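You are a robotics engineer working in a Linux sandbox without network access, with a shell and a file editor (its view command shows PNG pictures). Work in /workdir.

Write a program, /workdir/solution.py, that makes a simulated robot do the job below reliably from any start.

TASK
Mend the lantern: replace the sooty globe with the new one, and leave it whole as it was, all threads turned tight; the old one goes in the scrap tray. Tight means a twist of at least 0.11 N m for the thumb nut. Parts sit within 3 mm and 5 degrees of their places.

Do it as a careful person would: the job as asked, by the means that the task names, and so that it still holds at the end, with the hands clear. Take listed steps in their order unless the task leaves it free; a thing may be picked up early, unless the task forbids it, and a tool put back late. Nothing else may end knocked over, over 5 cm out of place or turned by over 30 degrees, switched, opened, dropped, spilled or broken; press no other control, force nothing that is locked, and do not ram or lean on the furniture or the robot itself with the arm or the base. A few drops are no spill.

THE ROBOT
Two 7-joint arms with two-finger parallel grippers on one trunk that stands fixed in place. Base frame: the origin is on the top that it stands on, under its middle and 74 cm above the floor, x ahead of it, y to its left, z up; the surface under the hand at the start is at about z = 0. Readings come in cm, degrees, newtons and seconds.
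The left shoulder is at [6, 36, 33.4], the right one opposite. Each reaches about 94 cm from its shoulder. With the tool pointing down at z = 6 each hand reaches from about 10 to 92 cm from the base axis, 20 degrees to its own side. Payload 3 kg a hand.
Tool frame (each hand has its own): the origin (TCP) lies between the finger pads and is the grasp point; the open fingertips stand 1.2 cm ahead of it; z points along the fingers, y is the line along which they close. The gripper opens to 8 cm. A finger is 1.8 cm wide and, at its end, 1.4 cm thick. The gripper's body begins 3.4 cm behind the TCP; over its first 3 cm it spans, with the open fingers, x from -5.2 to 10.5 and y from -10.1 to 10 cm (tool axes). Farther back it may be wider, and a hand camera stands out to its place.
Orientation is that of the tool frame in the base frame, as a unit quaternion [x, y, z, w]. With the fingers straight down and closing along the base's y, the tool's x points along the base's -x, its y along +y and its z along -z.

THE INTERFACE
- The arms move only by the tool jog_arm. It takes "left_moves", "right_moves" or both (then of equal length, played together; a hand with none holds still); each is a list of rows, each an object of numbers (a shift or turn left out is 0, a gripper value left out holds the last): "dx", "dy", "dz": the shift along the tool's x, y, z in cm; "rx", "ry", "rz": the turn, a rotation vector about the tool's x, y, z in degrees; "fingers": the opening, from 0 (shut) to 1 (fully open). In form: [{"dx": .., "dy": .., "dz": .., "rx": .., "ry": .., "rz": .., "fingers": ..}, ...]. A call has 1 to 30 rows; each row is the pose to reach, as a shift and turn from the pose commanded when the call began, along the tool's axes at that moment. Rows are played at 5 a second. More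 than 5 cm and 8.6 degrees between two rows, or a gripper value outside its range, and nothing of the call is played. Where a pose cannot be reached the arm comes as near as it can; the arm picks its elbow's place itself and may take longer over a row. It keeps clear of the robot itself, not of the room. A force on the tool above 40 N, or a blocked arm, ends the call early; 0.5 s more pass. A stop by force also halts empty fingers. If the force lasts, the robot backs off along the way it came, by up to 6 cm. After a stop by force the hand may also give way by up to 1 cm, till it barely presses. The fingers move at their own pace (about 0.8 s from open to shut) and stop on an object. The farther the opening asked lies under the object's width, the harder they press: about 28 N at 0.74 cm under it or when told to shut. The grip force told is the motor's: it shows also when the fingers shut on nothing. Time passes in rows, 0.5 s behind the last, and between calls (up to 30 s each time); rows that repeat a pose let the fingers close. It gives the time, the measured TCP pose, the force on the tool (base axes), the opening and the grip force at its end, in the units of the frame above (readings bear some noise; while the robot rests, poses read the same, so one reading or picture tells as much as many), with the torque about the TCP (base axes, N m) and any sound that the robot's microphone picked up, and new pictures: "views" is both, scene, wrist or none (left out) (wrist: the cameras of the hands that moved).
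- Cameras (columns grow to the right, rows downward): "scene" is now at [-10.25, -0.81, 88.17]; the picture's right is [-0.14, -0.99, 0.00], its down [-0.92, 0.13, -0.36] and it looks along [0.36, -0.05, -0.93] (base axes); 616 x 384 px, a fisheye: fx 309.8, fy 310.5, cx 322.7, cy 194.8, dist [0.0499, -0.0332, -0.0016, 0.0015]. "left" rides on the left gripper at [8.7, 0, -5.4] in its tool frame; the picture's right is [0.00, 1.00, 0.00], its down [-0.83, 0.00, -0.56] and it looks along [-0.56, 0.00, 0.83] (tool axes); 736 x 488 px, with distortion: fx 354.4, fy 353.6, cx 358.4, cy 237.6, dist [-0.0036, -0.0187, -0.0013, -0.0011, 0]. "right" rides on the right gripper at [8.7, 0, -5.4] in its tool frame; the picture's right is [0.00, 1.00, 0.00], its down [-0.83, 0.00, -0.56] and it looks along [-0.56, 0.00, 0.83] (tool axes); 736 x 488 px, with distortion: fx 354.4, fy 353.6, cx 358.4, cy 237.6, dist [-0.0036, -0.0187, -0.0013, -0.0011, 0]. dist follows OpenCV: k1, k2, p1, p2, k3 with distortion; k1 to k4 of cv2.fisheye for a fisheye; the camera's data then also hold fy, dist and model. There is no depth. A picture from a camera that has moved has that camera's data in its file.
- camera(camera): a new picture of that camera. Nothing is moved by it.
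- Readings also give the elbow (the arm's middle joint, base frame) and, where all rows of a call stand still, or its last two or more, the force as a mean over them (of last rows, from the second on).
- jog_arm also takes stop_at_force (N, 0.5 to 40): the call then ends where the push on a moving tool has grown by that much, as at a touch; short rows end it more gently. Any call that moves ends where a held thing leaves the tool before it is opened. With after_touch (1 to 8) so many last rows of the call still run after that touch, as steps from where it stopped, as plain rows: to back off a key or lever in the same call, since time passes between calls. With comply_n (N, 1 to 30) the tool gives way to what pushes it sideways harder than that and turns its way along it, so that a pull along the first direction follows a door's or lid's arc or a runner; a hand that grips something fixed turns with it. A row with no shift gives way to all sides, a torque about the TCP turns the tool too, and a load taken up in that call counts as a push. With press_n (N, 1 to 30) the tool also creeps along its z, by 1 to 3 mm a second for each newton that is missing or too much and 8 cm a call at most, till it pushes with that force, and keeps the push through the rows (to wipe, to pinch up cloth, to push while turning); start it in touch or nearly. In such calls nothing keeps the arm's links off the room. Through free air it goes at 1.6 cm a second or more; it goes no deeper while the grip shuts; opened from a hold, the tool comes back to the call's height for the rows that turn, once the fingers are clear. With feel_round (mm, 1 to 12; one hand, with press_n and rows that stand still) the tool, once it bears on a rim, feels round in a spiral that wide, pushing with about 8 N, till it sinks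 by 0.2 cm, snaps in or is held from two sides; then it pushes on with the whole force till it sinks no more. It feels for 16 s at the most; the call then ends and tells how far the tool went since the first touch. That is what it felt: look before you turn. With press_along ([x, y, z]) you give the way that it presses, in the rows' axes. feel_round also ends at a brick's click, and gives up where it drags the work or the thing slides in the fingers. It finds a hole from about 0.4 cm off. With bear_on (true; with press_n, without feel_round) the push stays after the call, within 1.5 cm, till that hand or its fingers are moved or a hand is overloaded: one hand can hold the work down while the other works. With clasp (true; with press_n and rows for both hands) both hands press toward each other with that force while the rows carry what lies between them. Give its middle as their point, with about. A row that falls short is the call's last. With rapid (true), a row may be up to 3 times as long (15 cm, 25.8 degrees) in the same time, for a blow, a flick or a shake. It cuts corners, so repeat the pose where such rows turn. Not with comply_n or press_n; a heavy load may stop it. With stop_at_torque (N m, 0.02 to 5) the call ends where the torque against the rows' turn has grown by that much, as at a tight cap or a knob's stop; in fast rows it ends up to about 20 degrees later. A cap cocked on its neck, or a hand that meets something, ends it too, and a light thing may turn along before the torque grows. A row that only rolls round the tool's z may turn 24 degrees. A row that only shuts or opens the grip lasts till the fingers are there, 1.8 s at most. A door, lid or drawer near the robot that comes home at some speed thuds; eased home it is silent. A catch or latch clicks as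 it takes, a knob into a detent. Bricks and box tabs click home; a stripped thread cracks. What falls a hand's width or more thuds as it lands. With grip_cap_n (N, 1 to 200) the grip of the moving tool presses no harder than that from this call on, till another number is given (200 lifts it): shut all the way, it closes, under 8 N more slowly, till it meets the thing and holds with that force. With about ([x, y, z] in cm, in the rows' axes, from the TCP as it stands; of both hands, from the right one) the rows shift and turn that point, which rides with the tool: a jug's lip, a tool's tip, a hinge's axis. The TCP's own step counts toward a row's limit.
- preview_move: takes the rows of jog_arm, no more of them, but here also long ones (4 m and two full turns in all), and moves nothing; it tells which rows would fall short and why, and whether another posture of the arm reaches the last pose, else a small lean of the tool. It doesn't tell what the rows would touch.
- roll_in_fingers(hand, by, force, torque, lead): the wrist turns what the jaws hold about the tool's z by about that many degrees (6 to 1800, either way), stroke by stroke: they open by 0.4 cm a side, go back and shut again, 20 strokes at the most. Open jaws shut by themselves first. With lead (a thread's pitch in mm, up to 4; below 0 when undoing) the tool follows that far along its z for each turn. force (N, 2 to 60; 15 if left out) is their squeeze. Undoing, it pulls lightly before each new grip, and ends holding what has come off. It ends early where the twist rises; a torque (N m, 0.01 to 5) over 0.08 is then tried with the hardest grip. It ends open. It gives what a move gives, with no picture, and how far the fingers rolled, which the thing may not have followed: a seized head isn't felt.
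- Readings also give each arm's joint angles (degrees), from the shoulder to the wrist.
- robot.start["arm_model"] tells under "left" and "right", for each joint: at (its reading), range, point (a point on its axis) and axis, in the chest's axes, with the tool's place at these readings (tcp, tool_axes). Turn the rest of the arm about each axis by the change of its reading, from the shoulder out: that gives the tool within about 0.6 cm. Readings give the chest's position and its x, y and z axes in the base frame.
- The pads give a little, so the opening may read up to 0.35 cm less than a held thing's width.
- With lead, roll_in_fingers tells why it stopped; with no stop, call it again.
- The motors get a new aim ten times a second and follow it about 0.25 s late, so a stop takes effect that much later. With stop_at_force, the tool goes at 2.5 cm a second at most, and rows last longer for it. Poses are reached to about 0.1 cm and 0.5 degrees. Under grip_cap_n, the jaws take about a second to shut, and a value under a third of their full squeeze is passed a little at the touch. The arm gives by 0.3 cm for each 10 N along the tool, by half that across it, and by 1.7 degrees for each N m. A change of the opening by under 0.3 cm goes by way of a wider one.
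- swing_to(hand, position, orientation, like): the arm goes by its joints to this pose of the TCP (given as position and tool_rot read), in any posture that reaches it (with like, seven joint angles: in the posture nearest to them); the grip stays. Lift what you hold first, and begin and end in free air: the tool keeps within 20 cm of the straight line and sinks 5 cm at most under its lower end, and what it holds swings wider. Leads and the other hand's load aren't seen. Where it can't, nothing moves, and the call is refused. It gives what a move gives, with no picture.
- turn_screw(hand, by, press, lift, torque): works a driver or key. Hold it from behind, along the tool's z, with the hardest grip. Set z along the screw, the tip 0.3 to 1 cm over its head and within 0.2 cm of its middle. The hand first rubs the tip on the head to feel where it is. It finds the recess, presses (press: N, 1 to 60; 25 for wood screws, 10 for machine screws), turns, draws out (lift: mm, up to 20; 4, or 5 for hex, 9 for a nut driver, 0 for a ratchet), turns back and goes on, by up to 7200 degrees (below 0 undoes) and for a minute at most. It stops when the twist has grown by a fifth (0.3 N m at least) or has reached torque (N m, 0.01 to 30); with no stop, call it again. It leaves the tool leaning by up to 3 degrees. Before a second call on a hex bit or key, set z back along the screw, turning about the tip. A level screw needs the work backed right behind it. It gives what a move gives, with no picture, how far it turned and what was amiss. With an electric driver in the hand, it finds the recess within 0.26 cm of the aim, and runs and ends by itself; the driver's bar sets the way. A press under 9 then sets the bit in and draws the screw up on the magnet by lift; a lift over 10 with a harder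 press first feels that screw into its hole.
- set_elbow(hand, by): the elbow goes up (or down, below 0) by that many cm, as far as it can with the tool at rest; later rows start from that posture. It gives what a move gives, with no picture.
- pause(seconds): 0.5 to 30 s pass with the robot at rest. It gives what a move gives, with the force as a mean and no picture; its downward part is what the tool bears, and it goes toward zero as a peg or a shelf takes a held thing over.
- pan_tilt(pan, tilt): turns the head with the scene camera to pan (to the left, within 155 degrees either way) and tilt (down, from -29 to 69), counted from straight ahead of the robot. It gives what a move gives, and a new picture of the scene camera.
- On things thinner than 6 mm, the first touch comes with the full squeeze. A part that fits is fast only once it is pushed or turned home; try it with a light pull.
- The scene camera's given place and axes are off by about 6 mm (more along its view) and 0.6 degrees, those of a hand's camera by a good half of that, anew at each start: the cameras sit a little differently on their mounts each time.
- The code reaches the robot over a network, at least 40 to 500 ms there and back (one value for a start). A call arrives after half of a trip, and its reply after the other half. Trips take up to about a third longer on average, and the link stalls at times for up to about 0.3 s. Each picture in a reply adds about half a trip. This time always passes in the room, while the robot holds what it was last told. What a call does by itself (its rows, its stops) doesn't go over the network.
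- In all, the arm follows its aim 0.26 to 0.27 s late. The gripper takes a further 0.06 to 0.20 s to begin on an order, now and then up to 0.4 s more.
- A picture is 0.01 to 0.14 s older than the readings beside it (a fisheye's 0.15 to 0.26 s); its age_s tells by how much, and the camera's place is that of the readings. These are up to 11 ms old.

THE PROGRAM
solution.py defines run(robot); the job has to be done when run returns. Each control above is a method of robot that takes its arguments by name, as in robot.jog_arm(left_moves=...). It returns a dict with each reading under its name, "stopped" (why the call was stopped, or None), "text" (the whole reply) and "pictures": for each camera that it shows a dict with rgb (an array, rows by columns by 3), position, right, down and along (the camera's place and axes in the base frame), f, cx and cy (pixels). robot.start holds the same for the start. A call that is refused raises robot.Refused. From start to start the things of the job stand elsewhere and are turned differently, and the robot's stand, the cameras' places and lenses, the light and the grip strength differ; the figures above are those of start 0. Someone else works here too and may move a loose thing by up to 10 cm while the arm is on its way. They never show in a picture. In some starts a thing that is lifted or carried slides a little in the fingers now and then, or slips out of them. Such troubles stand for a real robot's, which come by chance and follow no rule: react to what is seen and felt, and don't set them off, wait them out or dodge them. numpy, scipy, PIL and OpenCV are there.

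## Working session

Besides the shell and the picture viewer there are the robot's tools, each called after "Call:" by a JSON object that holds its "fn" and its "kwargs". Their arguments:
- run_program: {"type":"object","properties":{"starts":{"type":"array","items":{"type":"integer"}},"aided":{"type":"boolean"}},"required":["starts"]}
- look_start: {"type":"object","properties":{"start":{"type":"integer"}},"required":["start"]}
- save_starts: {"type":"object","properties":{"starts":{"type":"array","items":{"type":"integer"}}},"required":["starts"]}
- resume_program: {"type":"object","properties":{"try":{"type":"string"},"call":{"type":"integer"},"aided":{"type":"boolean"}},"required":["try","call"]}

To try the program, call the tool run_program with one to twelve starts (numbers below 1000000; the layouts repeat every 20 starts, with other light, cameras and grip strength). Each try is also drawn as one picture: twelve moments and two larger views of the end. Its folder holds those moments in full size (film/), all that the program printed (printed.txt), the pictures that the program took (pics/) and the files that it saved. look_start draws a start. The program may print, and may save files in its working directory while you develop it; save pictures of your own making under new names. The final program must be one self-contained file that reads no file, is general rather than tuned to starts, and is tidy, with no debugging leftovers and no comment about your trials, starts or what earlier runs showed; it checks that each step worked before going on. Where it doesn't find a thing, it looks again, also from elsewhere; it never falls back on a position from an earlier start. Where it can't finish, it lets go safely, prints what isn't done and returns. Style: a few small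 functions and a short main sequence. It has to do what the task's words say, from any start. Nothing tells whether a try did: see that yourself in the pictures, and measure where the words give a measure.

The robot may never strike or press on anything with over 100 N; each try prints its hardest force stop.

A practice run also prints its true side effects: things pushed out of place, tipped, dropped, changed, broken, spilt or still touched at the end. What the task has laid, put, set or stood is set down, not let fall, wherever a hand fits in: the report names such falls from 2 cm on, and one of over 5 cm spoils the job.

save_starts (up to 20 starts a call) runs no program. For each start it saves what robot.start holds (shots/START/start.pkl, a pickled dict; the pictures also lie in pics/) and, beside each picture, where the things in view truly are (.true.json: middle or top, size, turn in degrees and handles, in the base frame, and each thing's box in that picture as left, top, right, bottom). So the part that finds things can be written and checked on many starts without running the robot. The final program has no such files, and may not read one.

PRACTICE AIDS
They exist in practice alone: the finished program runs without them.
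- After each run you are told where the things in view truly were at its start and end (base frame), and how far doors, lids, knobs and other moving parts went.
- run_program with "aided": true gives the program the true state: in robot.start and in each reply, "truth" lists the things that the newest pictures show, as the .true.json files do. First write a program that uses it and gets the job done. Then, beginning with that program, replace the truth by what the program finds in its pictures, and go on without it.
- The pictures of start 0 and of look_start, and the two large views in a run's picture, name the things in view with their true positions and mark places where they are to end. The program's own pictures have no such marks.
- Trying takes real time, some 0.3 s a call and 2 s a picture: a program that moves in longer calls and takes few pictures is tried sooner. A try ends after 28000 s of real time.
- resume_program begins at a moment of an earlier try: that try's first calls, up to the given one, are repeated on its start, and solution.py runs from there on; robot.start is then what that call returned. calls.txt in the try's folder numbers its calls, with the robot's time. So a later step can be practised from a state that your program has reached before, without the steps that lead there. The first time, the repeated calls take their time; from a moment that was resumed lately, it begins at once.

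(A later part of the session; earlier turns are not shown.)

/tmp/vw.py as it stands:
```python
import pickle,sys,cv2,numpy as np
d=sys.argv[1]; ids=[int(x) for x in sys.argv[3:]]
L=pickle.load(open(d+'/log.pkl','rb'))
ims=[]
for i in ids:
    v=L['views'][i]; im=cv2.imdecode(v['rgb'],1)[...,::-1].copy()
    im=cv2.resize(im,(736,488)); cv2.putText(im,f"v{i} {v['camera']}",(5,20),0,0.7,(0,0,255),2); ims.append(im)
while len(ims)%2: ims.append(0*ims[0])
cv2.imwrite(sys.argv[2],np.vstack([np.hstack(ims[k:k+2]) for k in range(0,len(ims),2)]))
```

View /tmp/a.png

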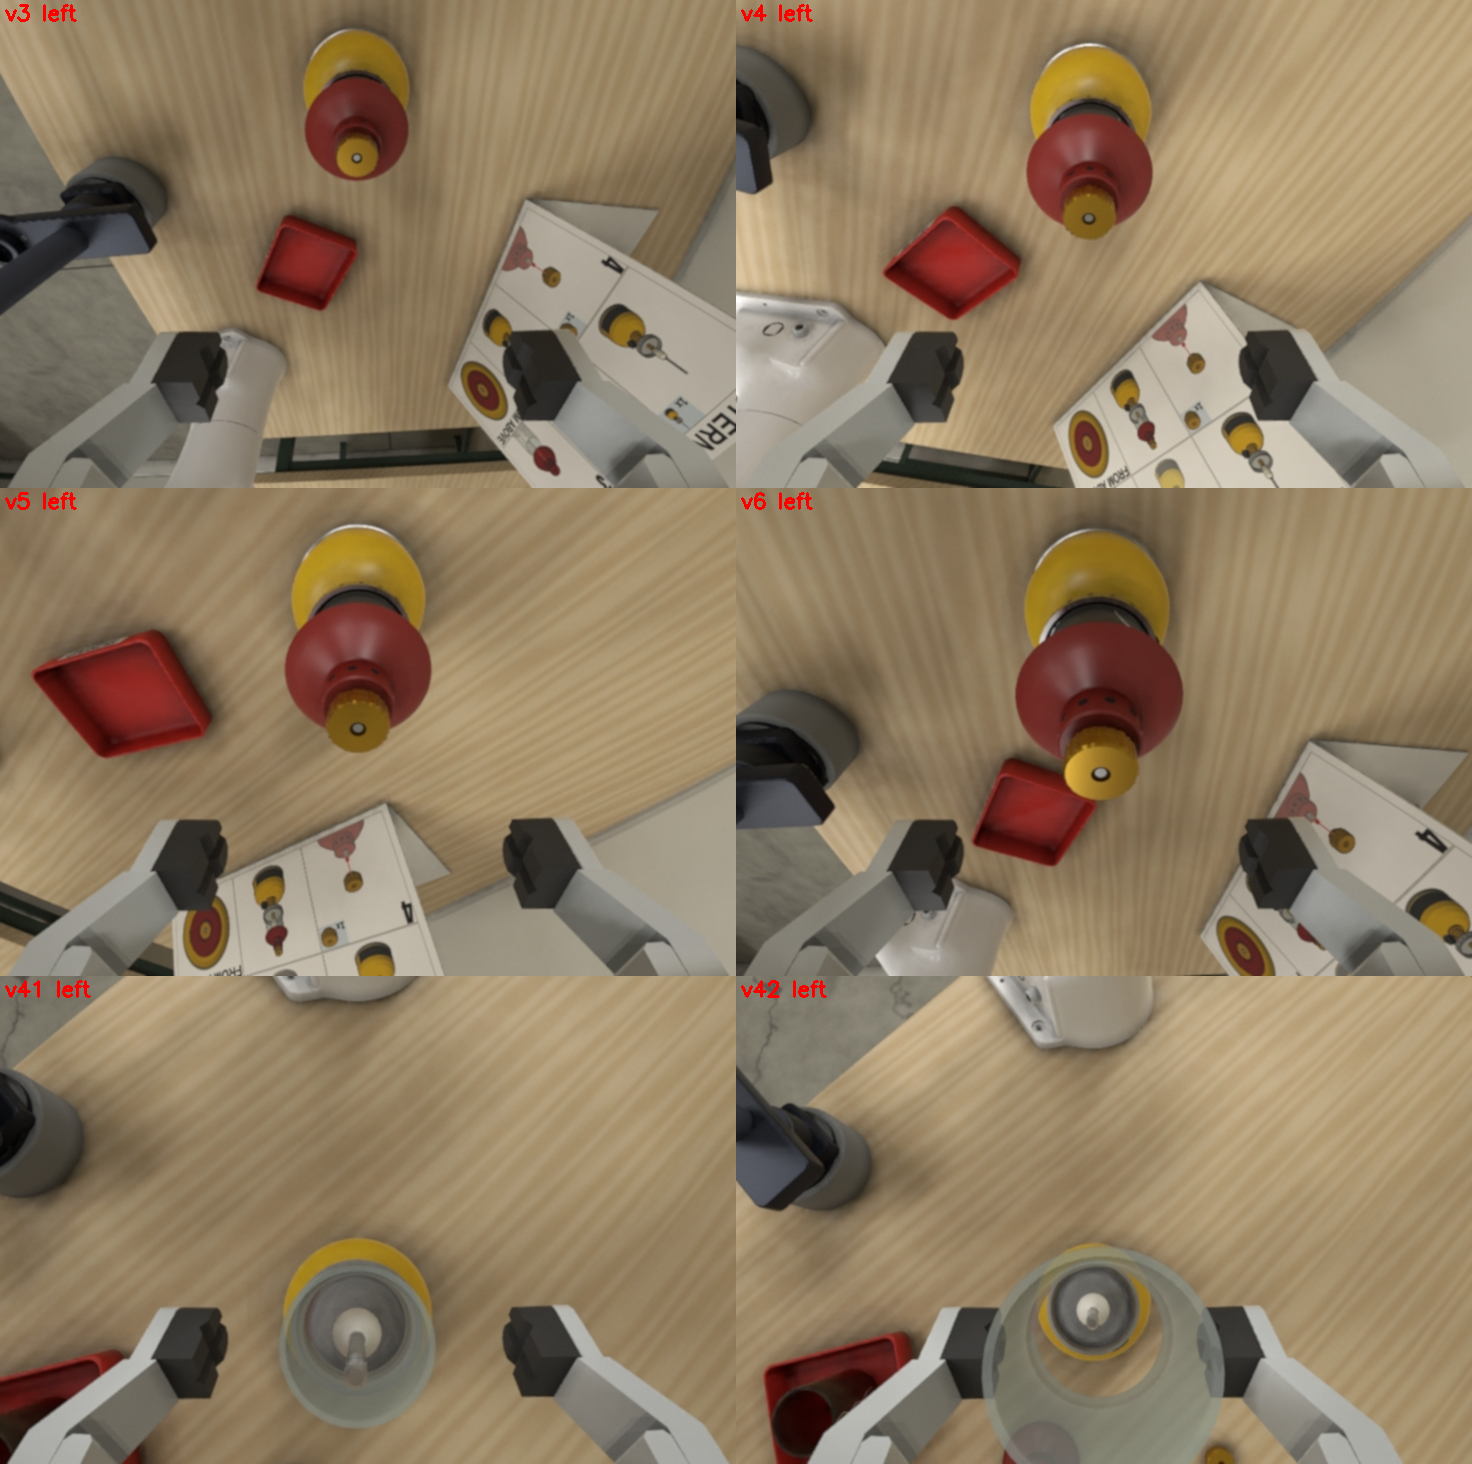

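```bash
cd /workdir; grep -n "Setback\|dropped\|Giving" runs/025_start42/log.txt | cut -c1-150; n=$(grep -n "Setback" runs/025_start42/log.txt | head -1 | cut -d: -f1); sed -n "$((n-8)),$((n+45))p" runs/025_start42/log.txt | cut -c1-175
```

```text
228:Setback: the sooty globe is no longer between the fingers.
274:Setback: the sooty globe isn't where it was.
292:Setback: the sooty globe isn't where it was.
332:Setback: the sooty globe doesn't stay in its place.
362:Setback: the sooty globe doesn't stay in its place.
375:Setback: the sooty globe isn't where it was.
431:Setback: the sooty globe doesn't stay in its place.
447:Setback: the sooty globe isn't where it was.
508:Setback: the sooty globe isn't where it was.
526:Setback: the sooty globe isn't where it was.
568:Setback: the sooty globe isn't where it was.
612:Setback: the sooty globe isn't where it was.
613:Giving up, as it went wrong too often. Not done: put the sooty globe in the scrap tray, set the new globe in, put the hood back, screw the thumb n
      sight v29 call 173 sooty globe True score 0.99 [35.79  2.86 10.3 ] lie 0 0.0 true [35.7  2.8 10.4] tilt 0
174  355.4 l close_in<fetch           p[35.82  2.96 18.48] F[-0.2 -0.2 -0.1] Mz-0.01 w8.02 g0.2 q7 1 
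175  358.1 l close_in<fetch           p[35.75  2.82 15.55] F[ 0.4 -0.1  0.4] Mz0.0 w8.02 g0.0 q7 1 
176  360.6 l close_on<scrap           p[35.74  2.82 15.55] F[ 0.4 -0.1  0.6] Mz-0.02 w5.56 g14.1 q7 1 
177  367.2 l lift<scrap               p[35.76  2.72 26.44] F[ 0.2 -0.6 -0.9] Mz0.03 w5.46 g14.4 q7 1 
179  369.0 l carry_over<go_over       p[35.71  2.8  27.82] F[-0.3 -0.7 -0.3] Mz0.03 w5.46 g14.7 q7 1 
180  371.3 l carry_over<go_over       p[19.87 -4.91 27.99] F[-0.3 -1.1 -1. ] Mz0.06 w5.46 g14.1 q7 8 
181  372.9 l approach<scrap           p[ 22.81 -10.54  27.93] F[ 0.8 -0.4 -1.1] Mz0.03 w4.09 g0.1 q7 8 heard: thud | stopped in row 4 (left hand): the held thing left the tool
Setback: the sooty globe is no longer between the fingers.
182  374.6 l open<free_hands          p[ 22.82 -10.59  28.01] F[ 0.5 -0.3 -0.1] Mz0.02 w7.98 g0.2 q7 8 
183  376.2 l rise<free_hands          p[ 22.7  -10.5   36.17] F[-0.1  0.7  0. ] Mz0.02 w7.98 g0.2 q7 9 
        fit examine v[30] lantern [34.46  2.53  0.    0.    0.  ] seen 0.23 err [ 0.36  0.13 -0.05] tilt 0 yaw -85.0
      sight v30 call 184 lantern True score 0.40 [34.46  2.53  0.  ] lie 0 0.0 true [34.1   2.4   0.05] tilt 0
      sight v30 call 184 tray True score 1.00 [20. -5.  0.] lie None 90 true [19.6 -4.9  0. ] tilt None
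        fit examine v[30] sooty globe [42.35 -8.19  0.    0.    0.  ] seen 0.21 err [19.45  2.01 -3.  ] tilt 0 yaw -97.0
        match sooty globe 0.26 [42.66 -8.18  0.  ] 0 0.0
        match sooty globe 0.32 [43.25 -9.31  0.  ] 90 132.0
      sight v30 call 184 sooty globe False score 0.54 None lie 0 0.0 true [ 22.9 -10.2   3. ] tilt 0
185  385.7 l swing<park               p[14.24 96.34 47.52] F[-0.5  0.1  0.5] Mz-0.01 w7.98 g0.0 q7 -0 
      sight v31 call 187 leaflet True score 0.65 [ 53.5 -28.5   0. ] lie None -104 
      sight v31 call 187 lantern True score 0.48 [36.26  3.13  0.  ] lie 0 0.0 true [34.1   2.4   0.05] tilt 0
      sight v31 call 187 tray True score 1.00 [20. -4.  0.] lie None 100 true [19.6 -4.9  0. ] tilt None
      sight v31 call 187 sooty globe True score 0.84 [ 25.  -10.2   0. ] lie 0 0.0 true [ 22.9 -10.2   3. ] tilt 0
   options sooty globe [('right', 45, 0), ('right', 58, 0), ('left', 45, 0), ('left', 58, 0)] [np.float64(1.8), np.float64(1.7)]
188  395.6 r open<reach_for           p[ 14.29 -96.36  47.51] F[-0.2  0.1  0. ] Mz-0.01 w7.99 g0.0 q7 -0 
189  402.8 r swing<go_over            p[ 25.02 -10.21  36.01] F[-0.8  0.4  0.4] Mz-0.02 w7.99 g0.1 q7 -50 
191  404.4 r approach<reach_for       p[ 25.03 -10.22  36.01] F[0.4 0.2 0.2] Mz0.01 w7.99 g0.2 q7 -50 
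        fit examine v[32] sooty globe [22.59 -9.91  0.    0.    0.  ] seen 0.38 err [-0.31  0.29 -3.  ] tilt 0 yaw -97.0
        match sooty globe 0.26 [22.68 -9.98  0.  ] 0 0.0
        match sooty globe 0.23 [ 22.02 -10.04   0.  ] 90 80.0
      sight v32 call 192 sooty globe True score 0.58 [22.59 -9.91  0.  ] lie 0 0.0 true [ 22.9 -10.2   3. ] tilt 0
193  407.4 r approach<reach_for       p[22.57 -9.84 22.83] F[-0.5 -0.2  0.1] Mz0.0 w7.99 g0.0 q7 -36 
        fit examine v[33] sooty globe [28.01 -0.29  0.    0.    0.  ] seen 0.22 err [ 5.11  9.91 -3.  ] tilt 0 yaw -97.0
        match sooty globe 0.27 [29.78  1.8   0.  ] 0 0.0
        match sooty globe 0.25 [29.37  2.18  0.  ] 90 122.0
      sight v33 call 194 sooty globe True score 0.51 [28.01 -0.29  0.  ] lie 0 0.0 true [ 22.9 -10.2   3. ] tilt 0
195  410.5 r rise<go_over             p[ 22.48 -10.01  35.95] F[-0.3  0.2  0.5] Mz0.0 w7.99 g0.0 q7 -48 
196  413.3 r swing<go_over            p[28.01 -0.29 35.99] F[ 0.2  0.2 -0.3] Mz0.02 w7.99 g0.0 q7 -95 
198  414.9 r approach<reach_for       p[28.01 -0.3  35.98] F[0.4 0.1 0.6] Mz-0.02 w7.99 g0.0 q7 -95 
        fit examine v[34] sooty globe [ 22.24 -11.07   0.     0.     0.  ] seen 0.40 err [-0.66 -0.87 -3.  ] tilt 0 yaw -97.0
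        match sooty globe 0.42 [ 22.19 -11.03   0.  ] 0 0.0
        match sooty globe 0.26 [ 22.34 -10.89   0.  ] 90 50.0
      sight v34 call 199 sooty globe True score 0.74 [ 22.24 -11.07   0.  ] lie 0 0.0 true [ 22.9 -10.2   3. ] tilt 0
200  420.2 r swing<go_over            p[ 22.29 -11.11  36.  ] F[ 0.6 -0.8  0.1] Mz-0.01 w7.99 g0.1 q7 30 
202  421.9 r approach<reach_for       p[ 22.29 -11.11  35.99] F[ 0.4 -0.1  0.9] Mz-0.01 w7.99 g0.1 q7 30 
        fit examine v[35] sooty globe [ 23.26 -10.13   0.     0.     0.  ] seen 0.38 err [ 0.36  0.07 -3.  ] tilt 0 yaw -97.0
        match sooty globe 0.16 [ 23.07 -10.06   0.  ] 0 0.0
        match sooty globe 0.22 [ 23.72 -10.2    0.  ] 90 91.0
      sight v35 call 203 sooty globe True score 0.40 [ 23.26 -10.13   0.  ] lie 0 0.0 true [ 22.9 -10.2   3. ] tilt 0
204  424.8 r approach<reach_for       p[ 23.32 -10.08  22.78] F[-0.1  0.7  0. ] Mz0.0 w7.99 g0.1 q7 23 
        fit examine v[36] sooty globe [25.21  1.87  0.    0.    0.  ] seen 0.21 err [ 2.31 12.07 -3.  ] tilt 0 yaw -97.0
        match sooty globe 0.28 [25.24  1.98  0.  ] 0 0.0
        match sooty globe 0.30 [25.7  2.   0. ] 90 107.0
      sight v36 call 205 sooty globe False score 0.47 [ 23.26 -10.13   0.  ] lie 0 0.0 true [ 22.9 -10.2   3. ] tilt 0
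```

```bash
cd /workdir; grep -n "Setback\|dropped\|Giving" runs/025_start41/log.txt | cut -c1-150; n=$(grep -n "dropped hood" runs/025_start41/log.txt | head -1 | cut -d: -f1); sed -n "$((n)),$((n+85))p" runs/025_start41/log.txt | grep -v "match\|leaflet\|tray\|lantern" | cut -c1-165
```

```text
278:! dropped new globe off 0.0 -> [30.6, 20.8, 13.5] 0 lantern [30.5, 20.7, 10.4]
279:Setback: dropped.
358:! dropped hood off 4.0 -> [39.9, 18.3, 1.6] 180 lantern [30.5, 20.7, 10.4]
359:Setback: dropped.
543:Setback: the fingers closed to 0.6 cm, not on the hood.
555:Setback: the hood isn't where it was.
580:Setback: the hood isn't where it was.
604:Setback: the hood isn't where it was.
621:Setback: no hand has room to get at the hood.
624:Setback: no hand has room to get at the hood.
627:Setback: no hand has room to get at the hood.
630:Setback: no hand has room to get at the hood.
633:Setback: no hand has room to get at the hood.
636:Setback: no hand has room to get at the hood.
639:Setback: no hand has room to get at the hood.
640:Giving up, as it went wrong too often. Not done: put the hood back, screw the thumb nut tight.
Setback: dropped.
291  480.0 r open<free_hands          p[32.61 17.1  35.86] F[-0.9  0.2  0.7] Mz0.0 w8.0 g0.0 q7 -3 
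        fit examine v[55] hood [40.67 18.83  0.    0.    0.  ] seen 0.31 err [0.77 0.53 0.  ] tilt 180 yaw -140.0
      sight v55 call 292 hood True score 0.62 [39.8  18.41  0.  ] lie 180 0.0 true [39.9 18.3  0. ] tilt 180
   options hood [('left', 35, 0), ('right', 35, 0), ('right', 25, 0), ('right', 0, 0), ('left', 25, 0)] [np.float64(0.9)]
293  489.9 l open<reach_for           p[14.23 96.37 47.46] F[ 0.7 -0.9  0. ] Mz0.02 w7.97 g0.0 q7 -1 
294  495.6 r swing<park               p[ 14.2  -96.38  47.46] F[-0.2  0.3  0.8] Mz0.02 w8.0 g0.0 q7 -0 
295  501.4 l swing<go_over            p[39.8  18.39 35.95] F[ 0.  -0.7  0.1] Mz0.01 w7.97 g0.1 q7 -14 
297  502.5 l approach<reach_for       p[39.82 18.41 35.96] F[ 0.5 -0.1  0. ] Mz0.01 w7.97 g0.0 q7 -14 
        fit examine v[56] hood [39.95 18.42  0.    0.    0.  ] seen 0.41 err [0.05 0.12 0.  ] tilt 180 yaw -140.0
      sight v56 call 298 hood True score 0.72 [39.73 18.27  0.  ] lie 180 0.0 true [39.9 18.3  0. ] tilt 180
299  504.9 l approach<reach_for       p[39.79 18.27 21.83] F[0.  0.7 0.5] Mz0.0 w7.97 g0.1 q7 -11 
        fit examine v[57] hood [39.55 18.23  0.    0.    0.  ] seen 0.28 err [-0.35 -0.07  0.  ] tilt 180 yaw -140.0
      sight v57 call 300 hood True score 0.62 [39.82 18.36  0.  ] lie 180 0.0 true [39.9 18.3  0. ] tilt 180
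301  507.2 l approach<reach_for       p[39.67 18.18  7.62] F[-0.7 -0.2 -0.4] Mz0.03 w7.97 g0.2 q7 -8 
        fit examine v[58] hood [40.53 18.54  0.    0.    0.  ] seen 0.15 err [0.63 0.24 0.  ] tilt 180 yaw -140.0
      sight v58 call 302 hood True score 0.47 [39.82 18.36  0.  ] lie 180 0.0 true [39.9 18.3  0. ] tilt 180
303  508.7 l close_in<put_right       p[39.68 18.26  6.11] F[-0.6 -0.6 -0.5] Mz-0.03 w7.97 g0.0 q7 -8 
304  511.1 l close_in<put_right       p[39.95 18.41  3.  ] F[-0.3 -0.3 -0.1] Mz-0.01 w7.97 g0.1 q7 -7 
305  512.5 l close_on<put_right       p[39.95 18.4   3.  ] F[-0.4 -0.6 -0.5] Mz-0.03 w7.17 g17.1 q7 -7 
306  514.0 l lift<put_right           p[39.92 18.55  4.05] F[ 0.2  0.9 -0.3] Mz-0.01 w7.17 g17.1 q7 -7 
308  522.4 l carry_over<go_over       p[39.83 18.51 26.16] F[-0.3 -0.5 -0.6] Mz-0.01 w7.17 g17.2 q7 -12 
309  526.0 l carry_over<go_over       p[ 37.72 -22.05  26.27] F[ 0.3 -0.5 -0.3] Mz-0.01 w7.17 g17.3 q7 62 
310  528.2 l set_down<set_aside       p[ 38.11 -21.73   7.48] F[-0.5  0.2 -1. ] Mz0.0 w7.17 g17.6 q7 63 
311  530.0 l rock<set_down            p[ 37.96 -21.99   7.56] F[0.  0.2 0. ] Mz0.01 w7.17 g17.4 q7 102 
312  536.0 l set_down<set_aside       p[ 37.94 -21.99   3.3 ] F[-0.5  0.9 -0.4] Mz-0.04 w7.17 g17.4 q7 105 stopped in row 27 (left hand): the force on the tool chang
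313  537.0 l open<let_go              p[ 37.95 -22.     3.3 ] F[-0.6  0.6 -0.7] Mz0.02 w8.01 g0.1 q7 105 
314  538.6 l let_go<set_down          p[ 37.91 -22.05   8.29] F[-0.3 -1.3 -0.7] Mz0.0 w8.01 g0.0 q7 102 
315  540.4 l rock<let_go              p[ 37.9  -21.95   8.19] F[-0.3  0.2  0.3] Mz-0.05 w8.01 g0.0 q7 63 
        fit examine v[59] hood [ 42.2  -23.94   0.     0.     0.  ] seen 0.22 err [ 2.8  -1.54 -0.6 ] tilt 123 yaw -95.0
      sight v59 call 316 hood True score 0.44 [ 39.07 -22.62   0.  ] lie 123 346.0 true [ 39.4 -22.4   0.6] tilt 123
   options hood [('left', 25, 0), ('left', 0, -16), ('right', 0, -16), ('left', 50, 0), ('left', 0, 0), ('left', 0, -28), ('right', 0, 0), ('right', 0, -28), ('left'
317  543.9 l open<reach_for           p[ 37.89 -21.96   8.19] F[-0.1  0.2 -0.3] Mz0.01 w8.01 g0.0 q7 63 
318  546.7 l rise<go_over             p[ 37.93 -22.07  35.94] F[-0.7  0.5  0.2] Mz0.03 w8.01 g0.1 q7 61 
319  551.3 l swing<go_over            p[ 37.84 -22.33  36.01] F[-0.2 -0.2  0.2] Mz0.0 w8.01 g0.1 q7 -93 
321  552.4 l approach<reach_for       p[ 37.83 -22.33  36.  ] F[ 0.   0.2 -0.7] Mz0.0 w8.01 g0.2 q7 -93 
        fit examine v[60] hood [ 37.65 -22.46   0.     0.     0.  ] seen 0.16 err [-1.75 -0.06 -0.6 ] tilt 123 yaw -95.0
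      sight v60 call 322 hood True score 0.34 [ 39.38 -22.38   0.  ] lie 123 3.0 true [ 39.4 -22.4   0.6] tilt 123
323  554.8 l approach<reach_for       p[ 38.2  -22.26  21.7 ] F[ 0.2  0.5 -0.6] Mz0.0 w8.01 g0.0 q7 -86 
        fit examine v[61] hood [ 37.59 -22.72   0.     0.     0.  ] seen 0.15 err [-1.81 -0.32 -0.6 ] tilt 123 yaw -95.0
      sight v61 call 324 hood True score 0.35 [ 39.43 -22.33   0.  ] lie 123 1.0 true [ 39.4 -22.4   0.6] tilt 123
325  557.1 l approach<reach_for       p[ 37.88 -22.12   7.77] F[-0.3  0.1  0.3] Mz0.01 w8.01 g0.0 q7 -78 
        fit examine v[62] hood [ 37.49 -22.37   0.     0.     0.  ] seen 0.09 err [-1.91  0.03 -0.6 ] tilt 123 yaw -95.0
      sight v62 call 326 hood True score 0.31 [ 39.41 -22.49   0.  ] lie 123 5.0 true [ 39.4 -22.4   0.6] tilt 123
   options hood [('left', 0, 0), ('left', 0, -16), ('left', 25, 0), ('right', 0, -16), ('left', 50, 0), ('right', 0, 0), ('left', 0, -28), ('right', 0, -28), ('right
327  560.1 l open<reach_for           p[ 37.89 -22.12   7.76] F[ 0.7  0.1 -0.4] Mz0.01 w8.01 g0.1 q7 -78 
328  562.9 l rise<go_over             p[ 38.2  -22.08  36.05] F[-0.3  0.9 -0.1] Mz0.02 w8.01 g0.1 q7 -93 
329  568.2 l swing<go_over            p[ 38.22 -22.59  36.01] F[0.4 0.4 0.3] Mz-0.03 w8.01 g0.0 q7 90 
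331  569.4 l approach<reach_for       p[ 38.21 -22.59  36.01] F[-0.4 -0.6 -0.5] Mz-0.01 w8.01 g0.1 q7 90 
        fit examine v[63] hood [ 38.45 -22.33   0.     0.     0.  ] seen 0.35 err [-0.95  0.07 -0.6 ] tilt 123 yaw -95.0
      sight v63 call 332 hood True score 0.52 [ 39.38 -22.42   0.  ] lie 123 2.0 true [ 39.4 -22.4   0.6] tilt 123
333  571.7 l approach<reach_for       p[ 38.25 -22.5   21.68] F[ 0.  -0.2  0.8] Mz-0.01 w8.01 g0.0 q7 90 
        fit examine v[64] hood [ 39.93 -21.49   0.     0.     0.  ] seen 0.23 err [ 0.53  0.91 -0.6 ] tilt 123 yaw -95.0
```

```bash
cd /workdir; sed -n "445,622p" runs/025_start41/log.txt | grep -v "match\|leaflet\|tray\|lantern\|fit ex\|open<\|rise<\|swing<" | cut -c1-150
```

```text
      sight v64 call 334 hood True score 0.52 [ 39.34 -22.58   0.  ] lie 123 358.0 true [ 39.4 -22.4   0.6] tilt 123
335  574.1 l approach<reach_for       p[ 38.14 -22.67   7.67] F[ 1.4  0.5 -1.3] Mz0.02 w8.01 g0.0 q7 90 
      sight v65 call 336 hood True score 0.47 [ 39.33 -22.7    0.  ] lie 123 349.0 true [ 39.4 -22.4   0.6] tilt 123
   options hood [('left', 25, 0), ('left', 0, -16), ('left', 0, 0), ('right', 0, -16), ('left', 50, 0), ('left', 0, -28), ('right', 0, 0), ('right', 0
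341  586.7 l approach<reach_for       p[ 38.1  -22.44  36.01] F[ 0.3 -0.3  0.3] Mz-0.01 w8.01 g0.0 q7 -91 
      sight v66 call 342 hood True score 0.34 [ 39.37 -22.41   0.  ] lie 123 3.0 true [ 39.4 -22.4   0.6] tilt 123
343  589.1 l approach<reach_for       p[ 38.08 -22.23  21.8 ] F[ 0.3 -0.2 -0.6] Mz-0.01 w8.01 g0.0 q7 -83 
      sight v67 call 344 hood True score 0.35 [ 39.35 -22.4    0.  ] lie 123 3.0 true [ 39.4 -22.4   0.6] tilt 123
345  591.5 l approach<reach_for       p[ 38.04 -22.18   7.57] F[0.5 1.  0.5] Mz0.01 w8.01 g0.1 q7 -76 
      sight v68 call 346 hood True score 0.29 [ 39.43 -22.42   0.  ] lie 123 3.0 true [ 39.4 -22.4   0.6] tilt 123
   options hood [('left', 0, 0), ('left', 25, 0), ('left', 0, -16), ('right', 0, -16), ('left', 50, 0), ('right', 0, 0), ('left', 0, -28), ('right', 0
351  604.0 l approach<reach_for       p[ 38.23 -22.45  36.03] F[-1.6 -0.5 -1.2] Mz-0.02 w8.01 g0.1 q7 88 
      sight v69 call 352 hood True score 0.53 [ 39.37 -22.42   0.  ] lie 123 3.0 true [ 39.4 -22.4   0.6] tilt 123
353  606.4 l approach<reach_for       p[ 38.11 -22.6   21.92] F[ 0.  -0.4 -0.1] Mz0.01 w8.01 g0.0 q7 88 
      sight v70 call 354 hood True score 0.55 [ 39.3  -22.58   0.  ] lie 123 358.0 true [ 39.4 -22.4   0.6] tilt 123
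355  608.7 l approach<reach_for       p[ 38.16 -22.8    7.48] F[-0.5  0.  -0.1] Mz0.01 w8.01 g0.0 q7 88 
      sight v71 call 356 hood True score 0.43 [ 39.3  -22.58   0.  ] lie 123 356.0 true [ 39.4 -22.4   0.6] tilt 123
357  610.6 l close_in<put_right       p[ 38.02 -22.59   6.13] F[ 0.6  0.7 -0.1] Mz-0.04 w8.01 g0.1 q7 82 
358  613.0 l close_in<put_right       p[ 38.15 -22.45   3.28] F[-0.9  0.2 -0.3] Mz-0.02 w8.01 g0.1 q7 82 
359  614.8 l close_on<put_right       p[ 38.15 -22.43   3.27] F[0.1 0.3 0.3] Mz-0.03 w5.74 g17.9 q7 83 
360  616.2 l lift<put_right           p[ 38.12 -22.42   4.18] F[-0.7 -0.3 -1.1] Mz-0.04 w5.74 g17.8 q7 82 
362  621.1 l carry_over<go_over       p[ 38.17 -22.47  25.76] F[-0.6 -0.1 -0.5] Mz0.02 w5.74 g17.9 q7 82 
363  623.5 l carry_over<go_over       p[34.97 -0.74 25.78] F[-0.7  0.7 -0.6] Mz0.03 w5.74 g17.5 q7 72 
364  625.7 l set_down<set_aside       p[35.14 -0.84  7.51] F[-0.2  0.5  0.5] Mz-0.02 w5.74 g17.4 q7 73 
365  631.5 l set_down<set_aside       p[34.9  -1.1   3.27] F[ 0.2 -0.6  0.3] Mz0.02 w5.74 g17.5 q7 72 stopped in row 26 (left hand): the force on the 
367  634.4 l let_go<set_down          p[35.01 -0.96  8.24] F[ 0.8 -0.3 -0.1] Mz-0.01 w8.0 g0.0 q7 72 
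      sight v72 call 368 hood True score 0.51 [35.51 -1.96  0.  ] lie 123 342.0 true [35.6 -1.9  0.6] tilt 123
   options hood [('left', 0, 0), ('left', 25, 0), ('right', 0, 0), ('right', 25, 0), ('left', 50, 0), ('right', 50, 0)] [np.float64(3.8)]
373  642.7 l approach<reach_for       p[34.31 -1.6  35.95] F[0.5 0.4 0.2] Mz-0.01 w8.0 g0.0 q7 59 
      sight v73 call 374 hood True score 0.54 [35.58 -1.97  0.  ] lie 123 345.0 true [35.6 -1.9  0.6] tilt 123
375  645.1 l approach<reach_for       p[34.42 -1.64 21.7 ] F[ 0.7 -0.2 -0.2] Mz-0.01 w8.0 g0.0 q7 59 
      sight v74 call 376 hood True score 0.61 [35.63 -1.88  0.  ] lie 123 347.0 true [35.6 -1.9  0.6] tilt 123
377  647.5 l approach<reach_for       p[34.36 -1.61  7.47] F[ 1.1 -0.3 -0.6] Mz0.0 w8.0 g0.1 q7 60 
      sight v75 call 378 hood True score 0.48 [35.4  -1.98  0.  ] lie 123 339.0 true [35.6 -1.9  0.6] tilt 123
379  649.2 l close_in<put_right       p[34.19 -1.58  6.09] F[ 1.2  0.1 -0.4] Mz0.0 w8.0 g0.0 q7 58 
380  651.6 l close_in<put_right       p[34.19 -1.44  3.19] F[-1.  -0.5 -0.3] Mz0.04 w8.0 g0.1 q7 57 
381  655.0 l close_on<put_right       p[34.24 -1.44  3.59] F[-0.2  2.1  8.1] Mz0.09 w0.62 g20.8 q7 57 
Setback: the fingers closed to 0.6 cm, not on the hood.
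   options hood [('left', 25, 0), ('left', 0, 0), ('right', 25, 0), ('right', 0, 0), ('left', 50, 0), ('right', 50, 0)] [np.float64(3.7)]
387  668.2 l approach<reach_for       p[34.19 -1.55 35.96] F[ 0.  -0.1  0.7] Mz0.0 w8.0 g0.0 q7 -102 
      sight v76 call 388 hood False score 0.52 [35.4  -1.98  0.  ] lie 123 339.0 true [36.1 -2.6  0.6] tilt 123
Setback: the hood isn't where it was.
      sight v77 call 390 hood False score 0.50 None lie 123 339.0 true [36.1 -2.6  0.6] tilt 123
      sight v78 call 393 hood True score 0.56 [23.2  1.2  0. ] lie 0 339.0 true [36.1 -2.6  0.6] tilt 123
   options hood [] 
   options hood [('left', 50, 0), ('right', 50, 0)] [np.float64(-0.3)]
397  694.9 l approach<reach_for       p[23.19  1.17 36.01] F[ 0.2 -0.7 -0.2] Mz0.01 w8.0 g0.1 q7 14 
      sight v79 call 398 hood False score 0.39 [23.2  1.2  0. ] lie 0 339.0 true [36.1 -2.6  0.6] tilt 123
Setback: the hood isn't where it was.
      sight v80 call 400 hood False score 0.39 None lie 0 339.0 true [36.1 -2.6  0.6] tilt 123
      sight v81 call 403 hood True score 0.54 [26.2  7.2  0. ] lie 0 339.0 true [36.1 -2.6  0.6] tilt 123
   options hood [('right', 0, 0), ('left', 0, 0)] [np.float64(0.1), np.float64(6.0)]
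407  718.5 r approach<reach_for       p[26.24  7.22 35.99] F[ 1.   0.6 -0.6] Mz-0.05 w8.0 g0.0 q7 -90 
      sight v82 call 408 hood False score 0.47 [26.2  7.2  0. ] lie 0 339.0 true [36.1 -2.6  0.6] tilt 123
Setback: the hood isn't where it was.
      sight v83 call 410 hood False score 0.35 None lie 0 339.0 true [36.1 -2.6  0.6] tilt 123
      sight v84 call 413 hood True score 0.52 [19.  3.  0.] lie 0 339.0 true [36.1 -2.6  0.6] tilt 123
   options hood [] 
   options hood [] 
Setback: no hand has room to get at the hood.
   options hood [] 
```

```bash
cd /workdir; grep -n "v76\|v77\|v78\|v\[76\|v\[77" -A2 runs/025_start41/log.txt | cut -c1-150 | grep -v "lantern\|leaflet\|tray" | head -30; python3 /tmp/vw.py runs/025_start41 /tmp/a.png 71 75 76 77 78 62
```

```text
550:        fit examine v[76] hood [23.53  5.9   0.4   0.    0.  ] seen 0.24 err [-12.57   8.5   -0.2 ] tilt 123 yaw 172.0
551-        match hood 0.30 [23.86  5.95  0.4 ] 0 0.0
552-        match hood 0.30 [24.01  5.7   0.4 ] 123 151.0
--
554:      sight v76 call 388 hood False score 0.52 [35.4  -1.98  0.  ] lie 123 339.0 true [36.1 -2.6  0.6] tilt 123
555-Setback: the hood isn't where it was.
556-389  669.7 l open<free_hands          p[34.19 -1.55 35.96] F[-0.1 -0.9  0.3] Mz0.01 w8.0 g0.1 q7 -102 
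560:        fit examine v[77] hood [23.54  5.93  0.4   0.    0.  ] seen 0.24 err [-12.56   8.53  -0.2 ] tilt 123 yaw 172.0
561-        match hood 0.29 [23.9   5.91  0.4 ] 0 0.0
562-        match hood 0.31 [24.18  5.79  0.4 ] 123 145.0
--
564:      sight v77 call 390 hood False score 0.50 None lie 123 339.0 true [36.1 -2.6  0.6] tilt 123
565-391  677.9 l swing<park               p[14.24 96.33 47.47] F[0.6 0.2 0.4] Mz0.02 w8.0 g0.2 q7 -0 
569:      sight v78 call 393 hood True score 0.56 [23.2  1.2  0. ] lie 0 339.0 true [36.1 -2.6  0.6] tilt 123
570-   options hood [] 
571-   options hood [('left', 50, 0), ('right', 50, 0)] [np.float64(-0.3)]
```

View /tmp/a.png

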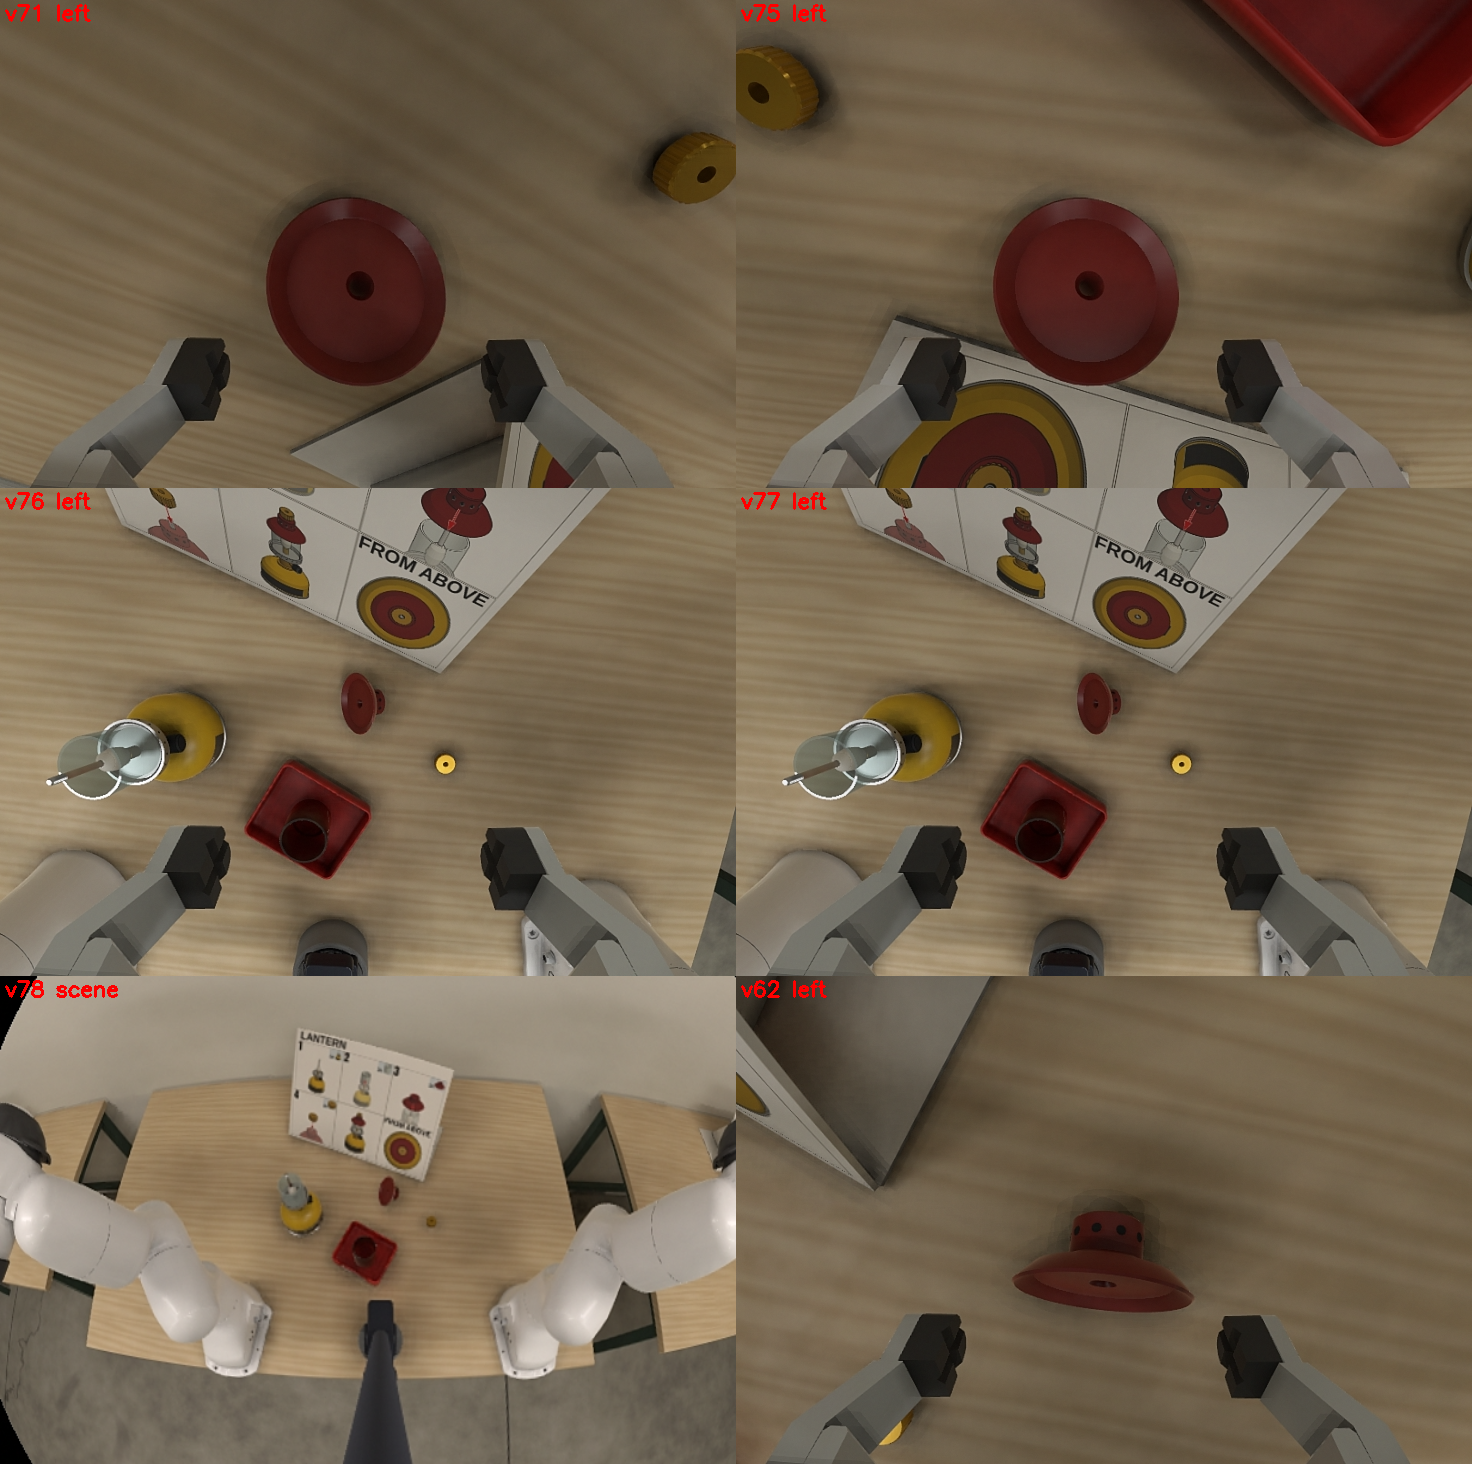

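```bash
cd /workdir; grep -n "Setback\|dropped\|Giving" runs/025_start48/log.txt | cut -c1-120 | head -8; n=$(grep -n "dropped hood" runs/025_start48/log.txt | head -1 | cut -d: -f1); sed -n "$((n)),\$p" runs/025_start48/log.txt | grep "sight.* hood\|Setback" | cut -c1-150 | head -30; n=$(grep -n "come free" runs/025_start48/log.txt | head -1 | cut -d: -f1); sed -n "$((n-5)),$((n))p" runs/025_start48/log.txt | cut -c1-250
```

```text
233:Setback: the sooty globe doesn't come free.
253:Setback: the sooty globe is no longer between the fingers.
321:! dropped new globe off 1.0 -> [39.3, 0.8, 13.5] 0 lantern [39.4, 0.9, 10.4]
322:Setback: dropped.
401:! dropped hood off 1.0 -> [33.1, -7.8, 2.2] 123 lantern [39.4, 0.9, 10.4]
402:Setback: dropped.
434:Setback: the hood isn't where it was.
467:Setback: the hood isn't where it was.
Setback: dropped.
      sight v59 call 314 hood True score 0.25 [33.1  -7.68  0.  ] lie 123 110.0 true [33.1 -7.8  0.6] tilt 123
      sight v60 call 319 hood True score 0.46 [33.07 -7.75  0.  ] lie 123 113.0 true [33.1 -7.8  0.6] tilt 123
      sight v61 call 321 hood True score 0.53 [33.03 -7.83  0.  ] lie 123 115.0 true [33.1 -7.8  0.6] tilt 123
      sight v62 call 323 hood False score 0.54 [33.03 -7.83  0.  ] lie 123 115.0 true [33.1 -7.8  0.6] tilt 123
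Setback: the hood isn't where it was.
      sight v63 call 326 hood True score 0.47 [33.03 -7.77  0.  ] lie 123 115.0 true [33.1 -7.8  0.6] tilt 123
      sight v64 call 331 hood True score 0.48 [33.14 -7.78  0.  ] lie 123 112.0 true [33.1 -7.8  0.6] tilt 123
      sight v65 call 333 hood True score 0.58 [33.1  -7.73  0.  ] lie 123 115.0 true [33.1 -7.8  0.6] tilt 123
      sight v66 call 335 hood False score 0.48 [33.1  -7.73  0.  ] lie 123 115.0 true [33.1 -7.8  0.6] tilt 123
Setback: the hood isn't where it was.
      sight v67 call 338 hood True score 0.47 [33.15 -7.8   0.  ] lie 123 112.0 true [33.1 -7.8  0.6] tilt 123
      sight v68 call 343 hood True score 0.48 [33.14 -7.78  0.  ] lie 123 113.0 true [33.1 -7.8  0.6] tilt 123
      sight v69 call 345 hood True score 0.52 [33.07 -7.83  0.  ] lie 123 115.0 true [33.1 -7.8  0.6] tilt 123
      sight v70 call 347 hood False score 0.52 [33.07 -7.83  0.  ] lie 123 115.0 true [33.1 -7.8  0.6] tilt 123
Setback: the hood isn't where it was.
      sight v71 call 350 hood True score 0.48 [33.03 -7.79  0.  ] lie 123 115.0 true [33.1 -7.8  0.6] tilt 123
      sight v72 call 355 hood True score 0.48 [33.14 -7.67  0.  ] lie 123 110.0 true [33.1 -7.8  0.6] tilt 123
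      sight v73 call 357 hood True score 0.57 [33.1  -7.68  0.  ] lie 123 113.0 true [33.1 -7.8  0.6] tilt 123
      sight v74 call 359 hood False score 0.48 [33.1  -7.68  0.  ] lie 123 113.0 true [33.1 -7.8  0.6] tilt 123
Setback: the hood isn't where it was.
      sight v75 call 362 hood True score 0.48 [33.15 -7.68  0.  ] lie 123 112.0 true [33.1 -7.8  0.6] tilt 123
      sight v76 call 367 hood True score 0.48 [33.04 -7.78  0.  ] lie 123 115.0 true [33.1 -7.8  0.6] tilt 123
      sight v77 call 369 hood True score 0.53 [33.1  -7.71  0.  ] lie 123 115.0 true [33.1 -7.8  0.6] tilt 123
      sight v78 call 371 hood False score 0.52 [33.1  -7.71  0.  ] lie 123 115.0 true [33.1 -7.8  0.6] tilt 123
Setback: the hood isn't where it was.
      sight v79 call 374 hood True score 0.48 [33.03 -7.78  0.  ] lie 123 115.0 true [33.1 -7.8  0.6] tilt 123
      sight v80 call 379 hood True score 0.47 [33.14 -7.79  0.  ] lie 123 113.0 true [33.1 -7.8  0.6] tilt 123
      sight v81 call 381 hood True score 0.57 [33.1  -7.74  0.  ] lie 123 113.0 true [33.1 -7.8  0.6] tilt 123
      sight v82 call 383 hood False score 0.50 [33.1  -7.74  0.  ] lie 123 113.0 true [33.1 -7.8  0.6] tilt 123
181  354.6 l close_in<fetch           p[39.41  0.85 18.49] F[ 0.3  0.3 -0.3] Mz-0.03 w7.97 g0.0 q7 1 
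182  357.2 l close_in<fetch           p[39.38  0.77 15.43] F[-0.2 -0.3  0.1] Mz0.03 w7.97 g0.0 q7 1 
183  359.6 l close_on<scrap           p[39.38  0.77 15.44] F[ 0.6 -0.9  0.6] Mz0.02 w5.5 g15.0 q7 1 
184  361.1 l lift<scrap               p[39.37  0.79 15.9 ] F[-0.1  0.2 -1.1] Mz0.02 w5.5 g14.3 q7 1 stopped in row 3 (left hand): the force on the tool changed by as much as was asked; the commanded pose now lies on the row's line, as far along as th
185  362.7 l lift<scrap               p[39.43  0.93 15.57] F[ 1.  -1.6  0.5] Mz0.01 w5.5 g14.1 q7 1 
Setback: the sooty globe doesn't come free.
```

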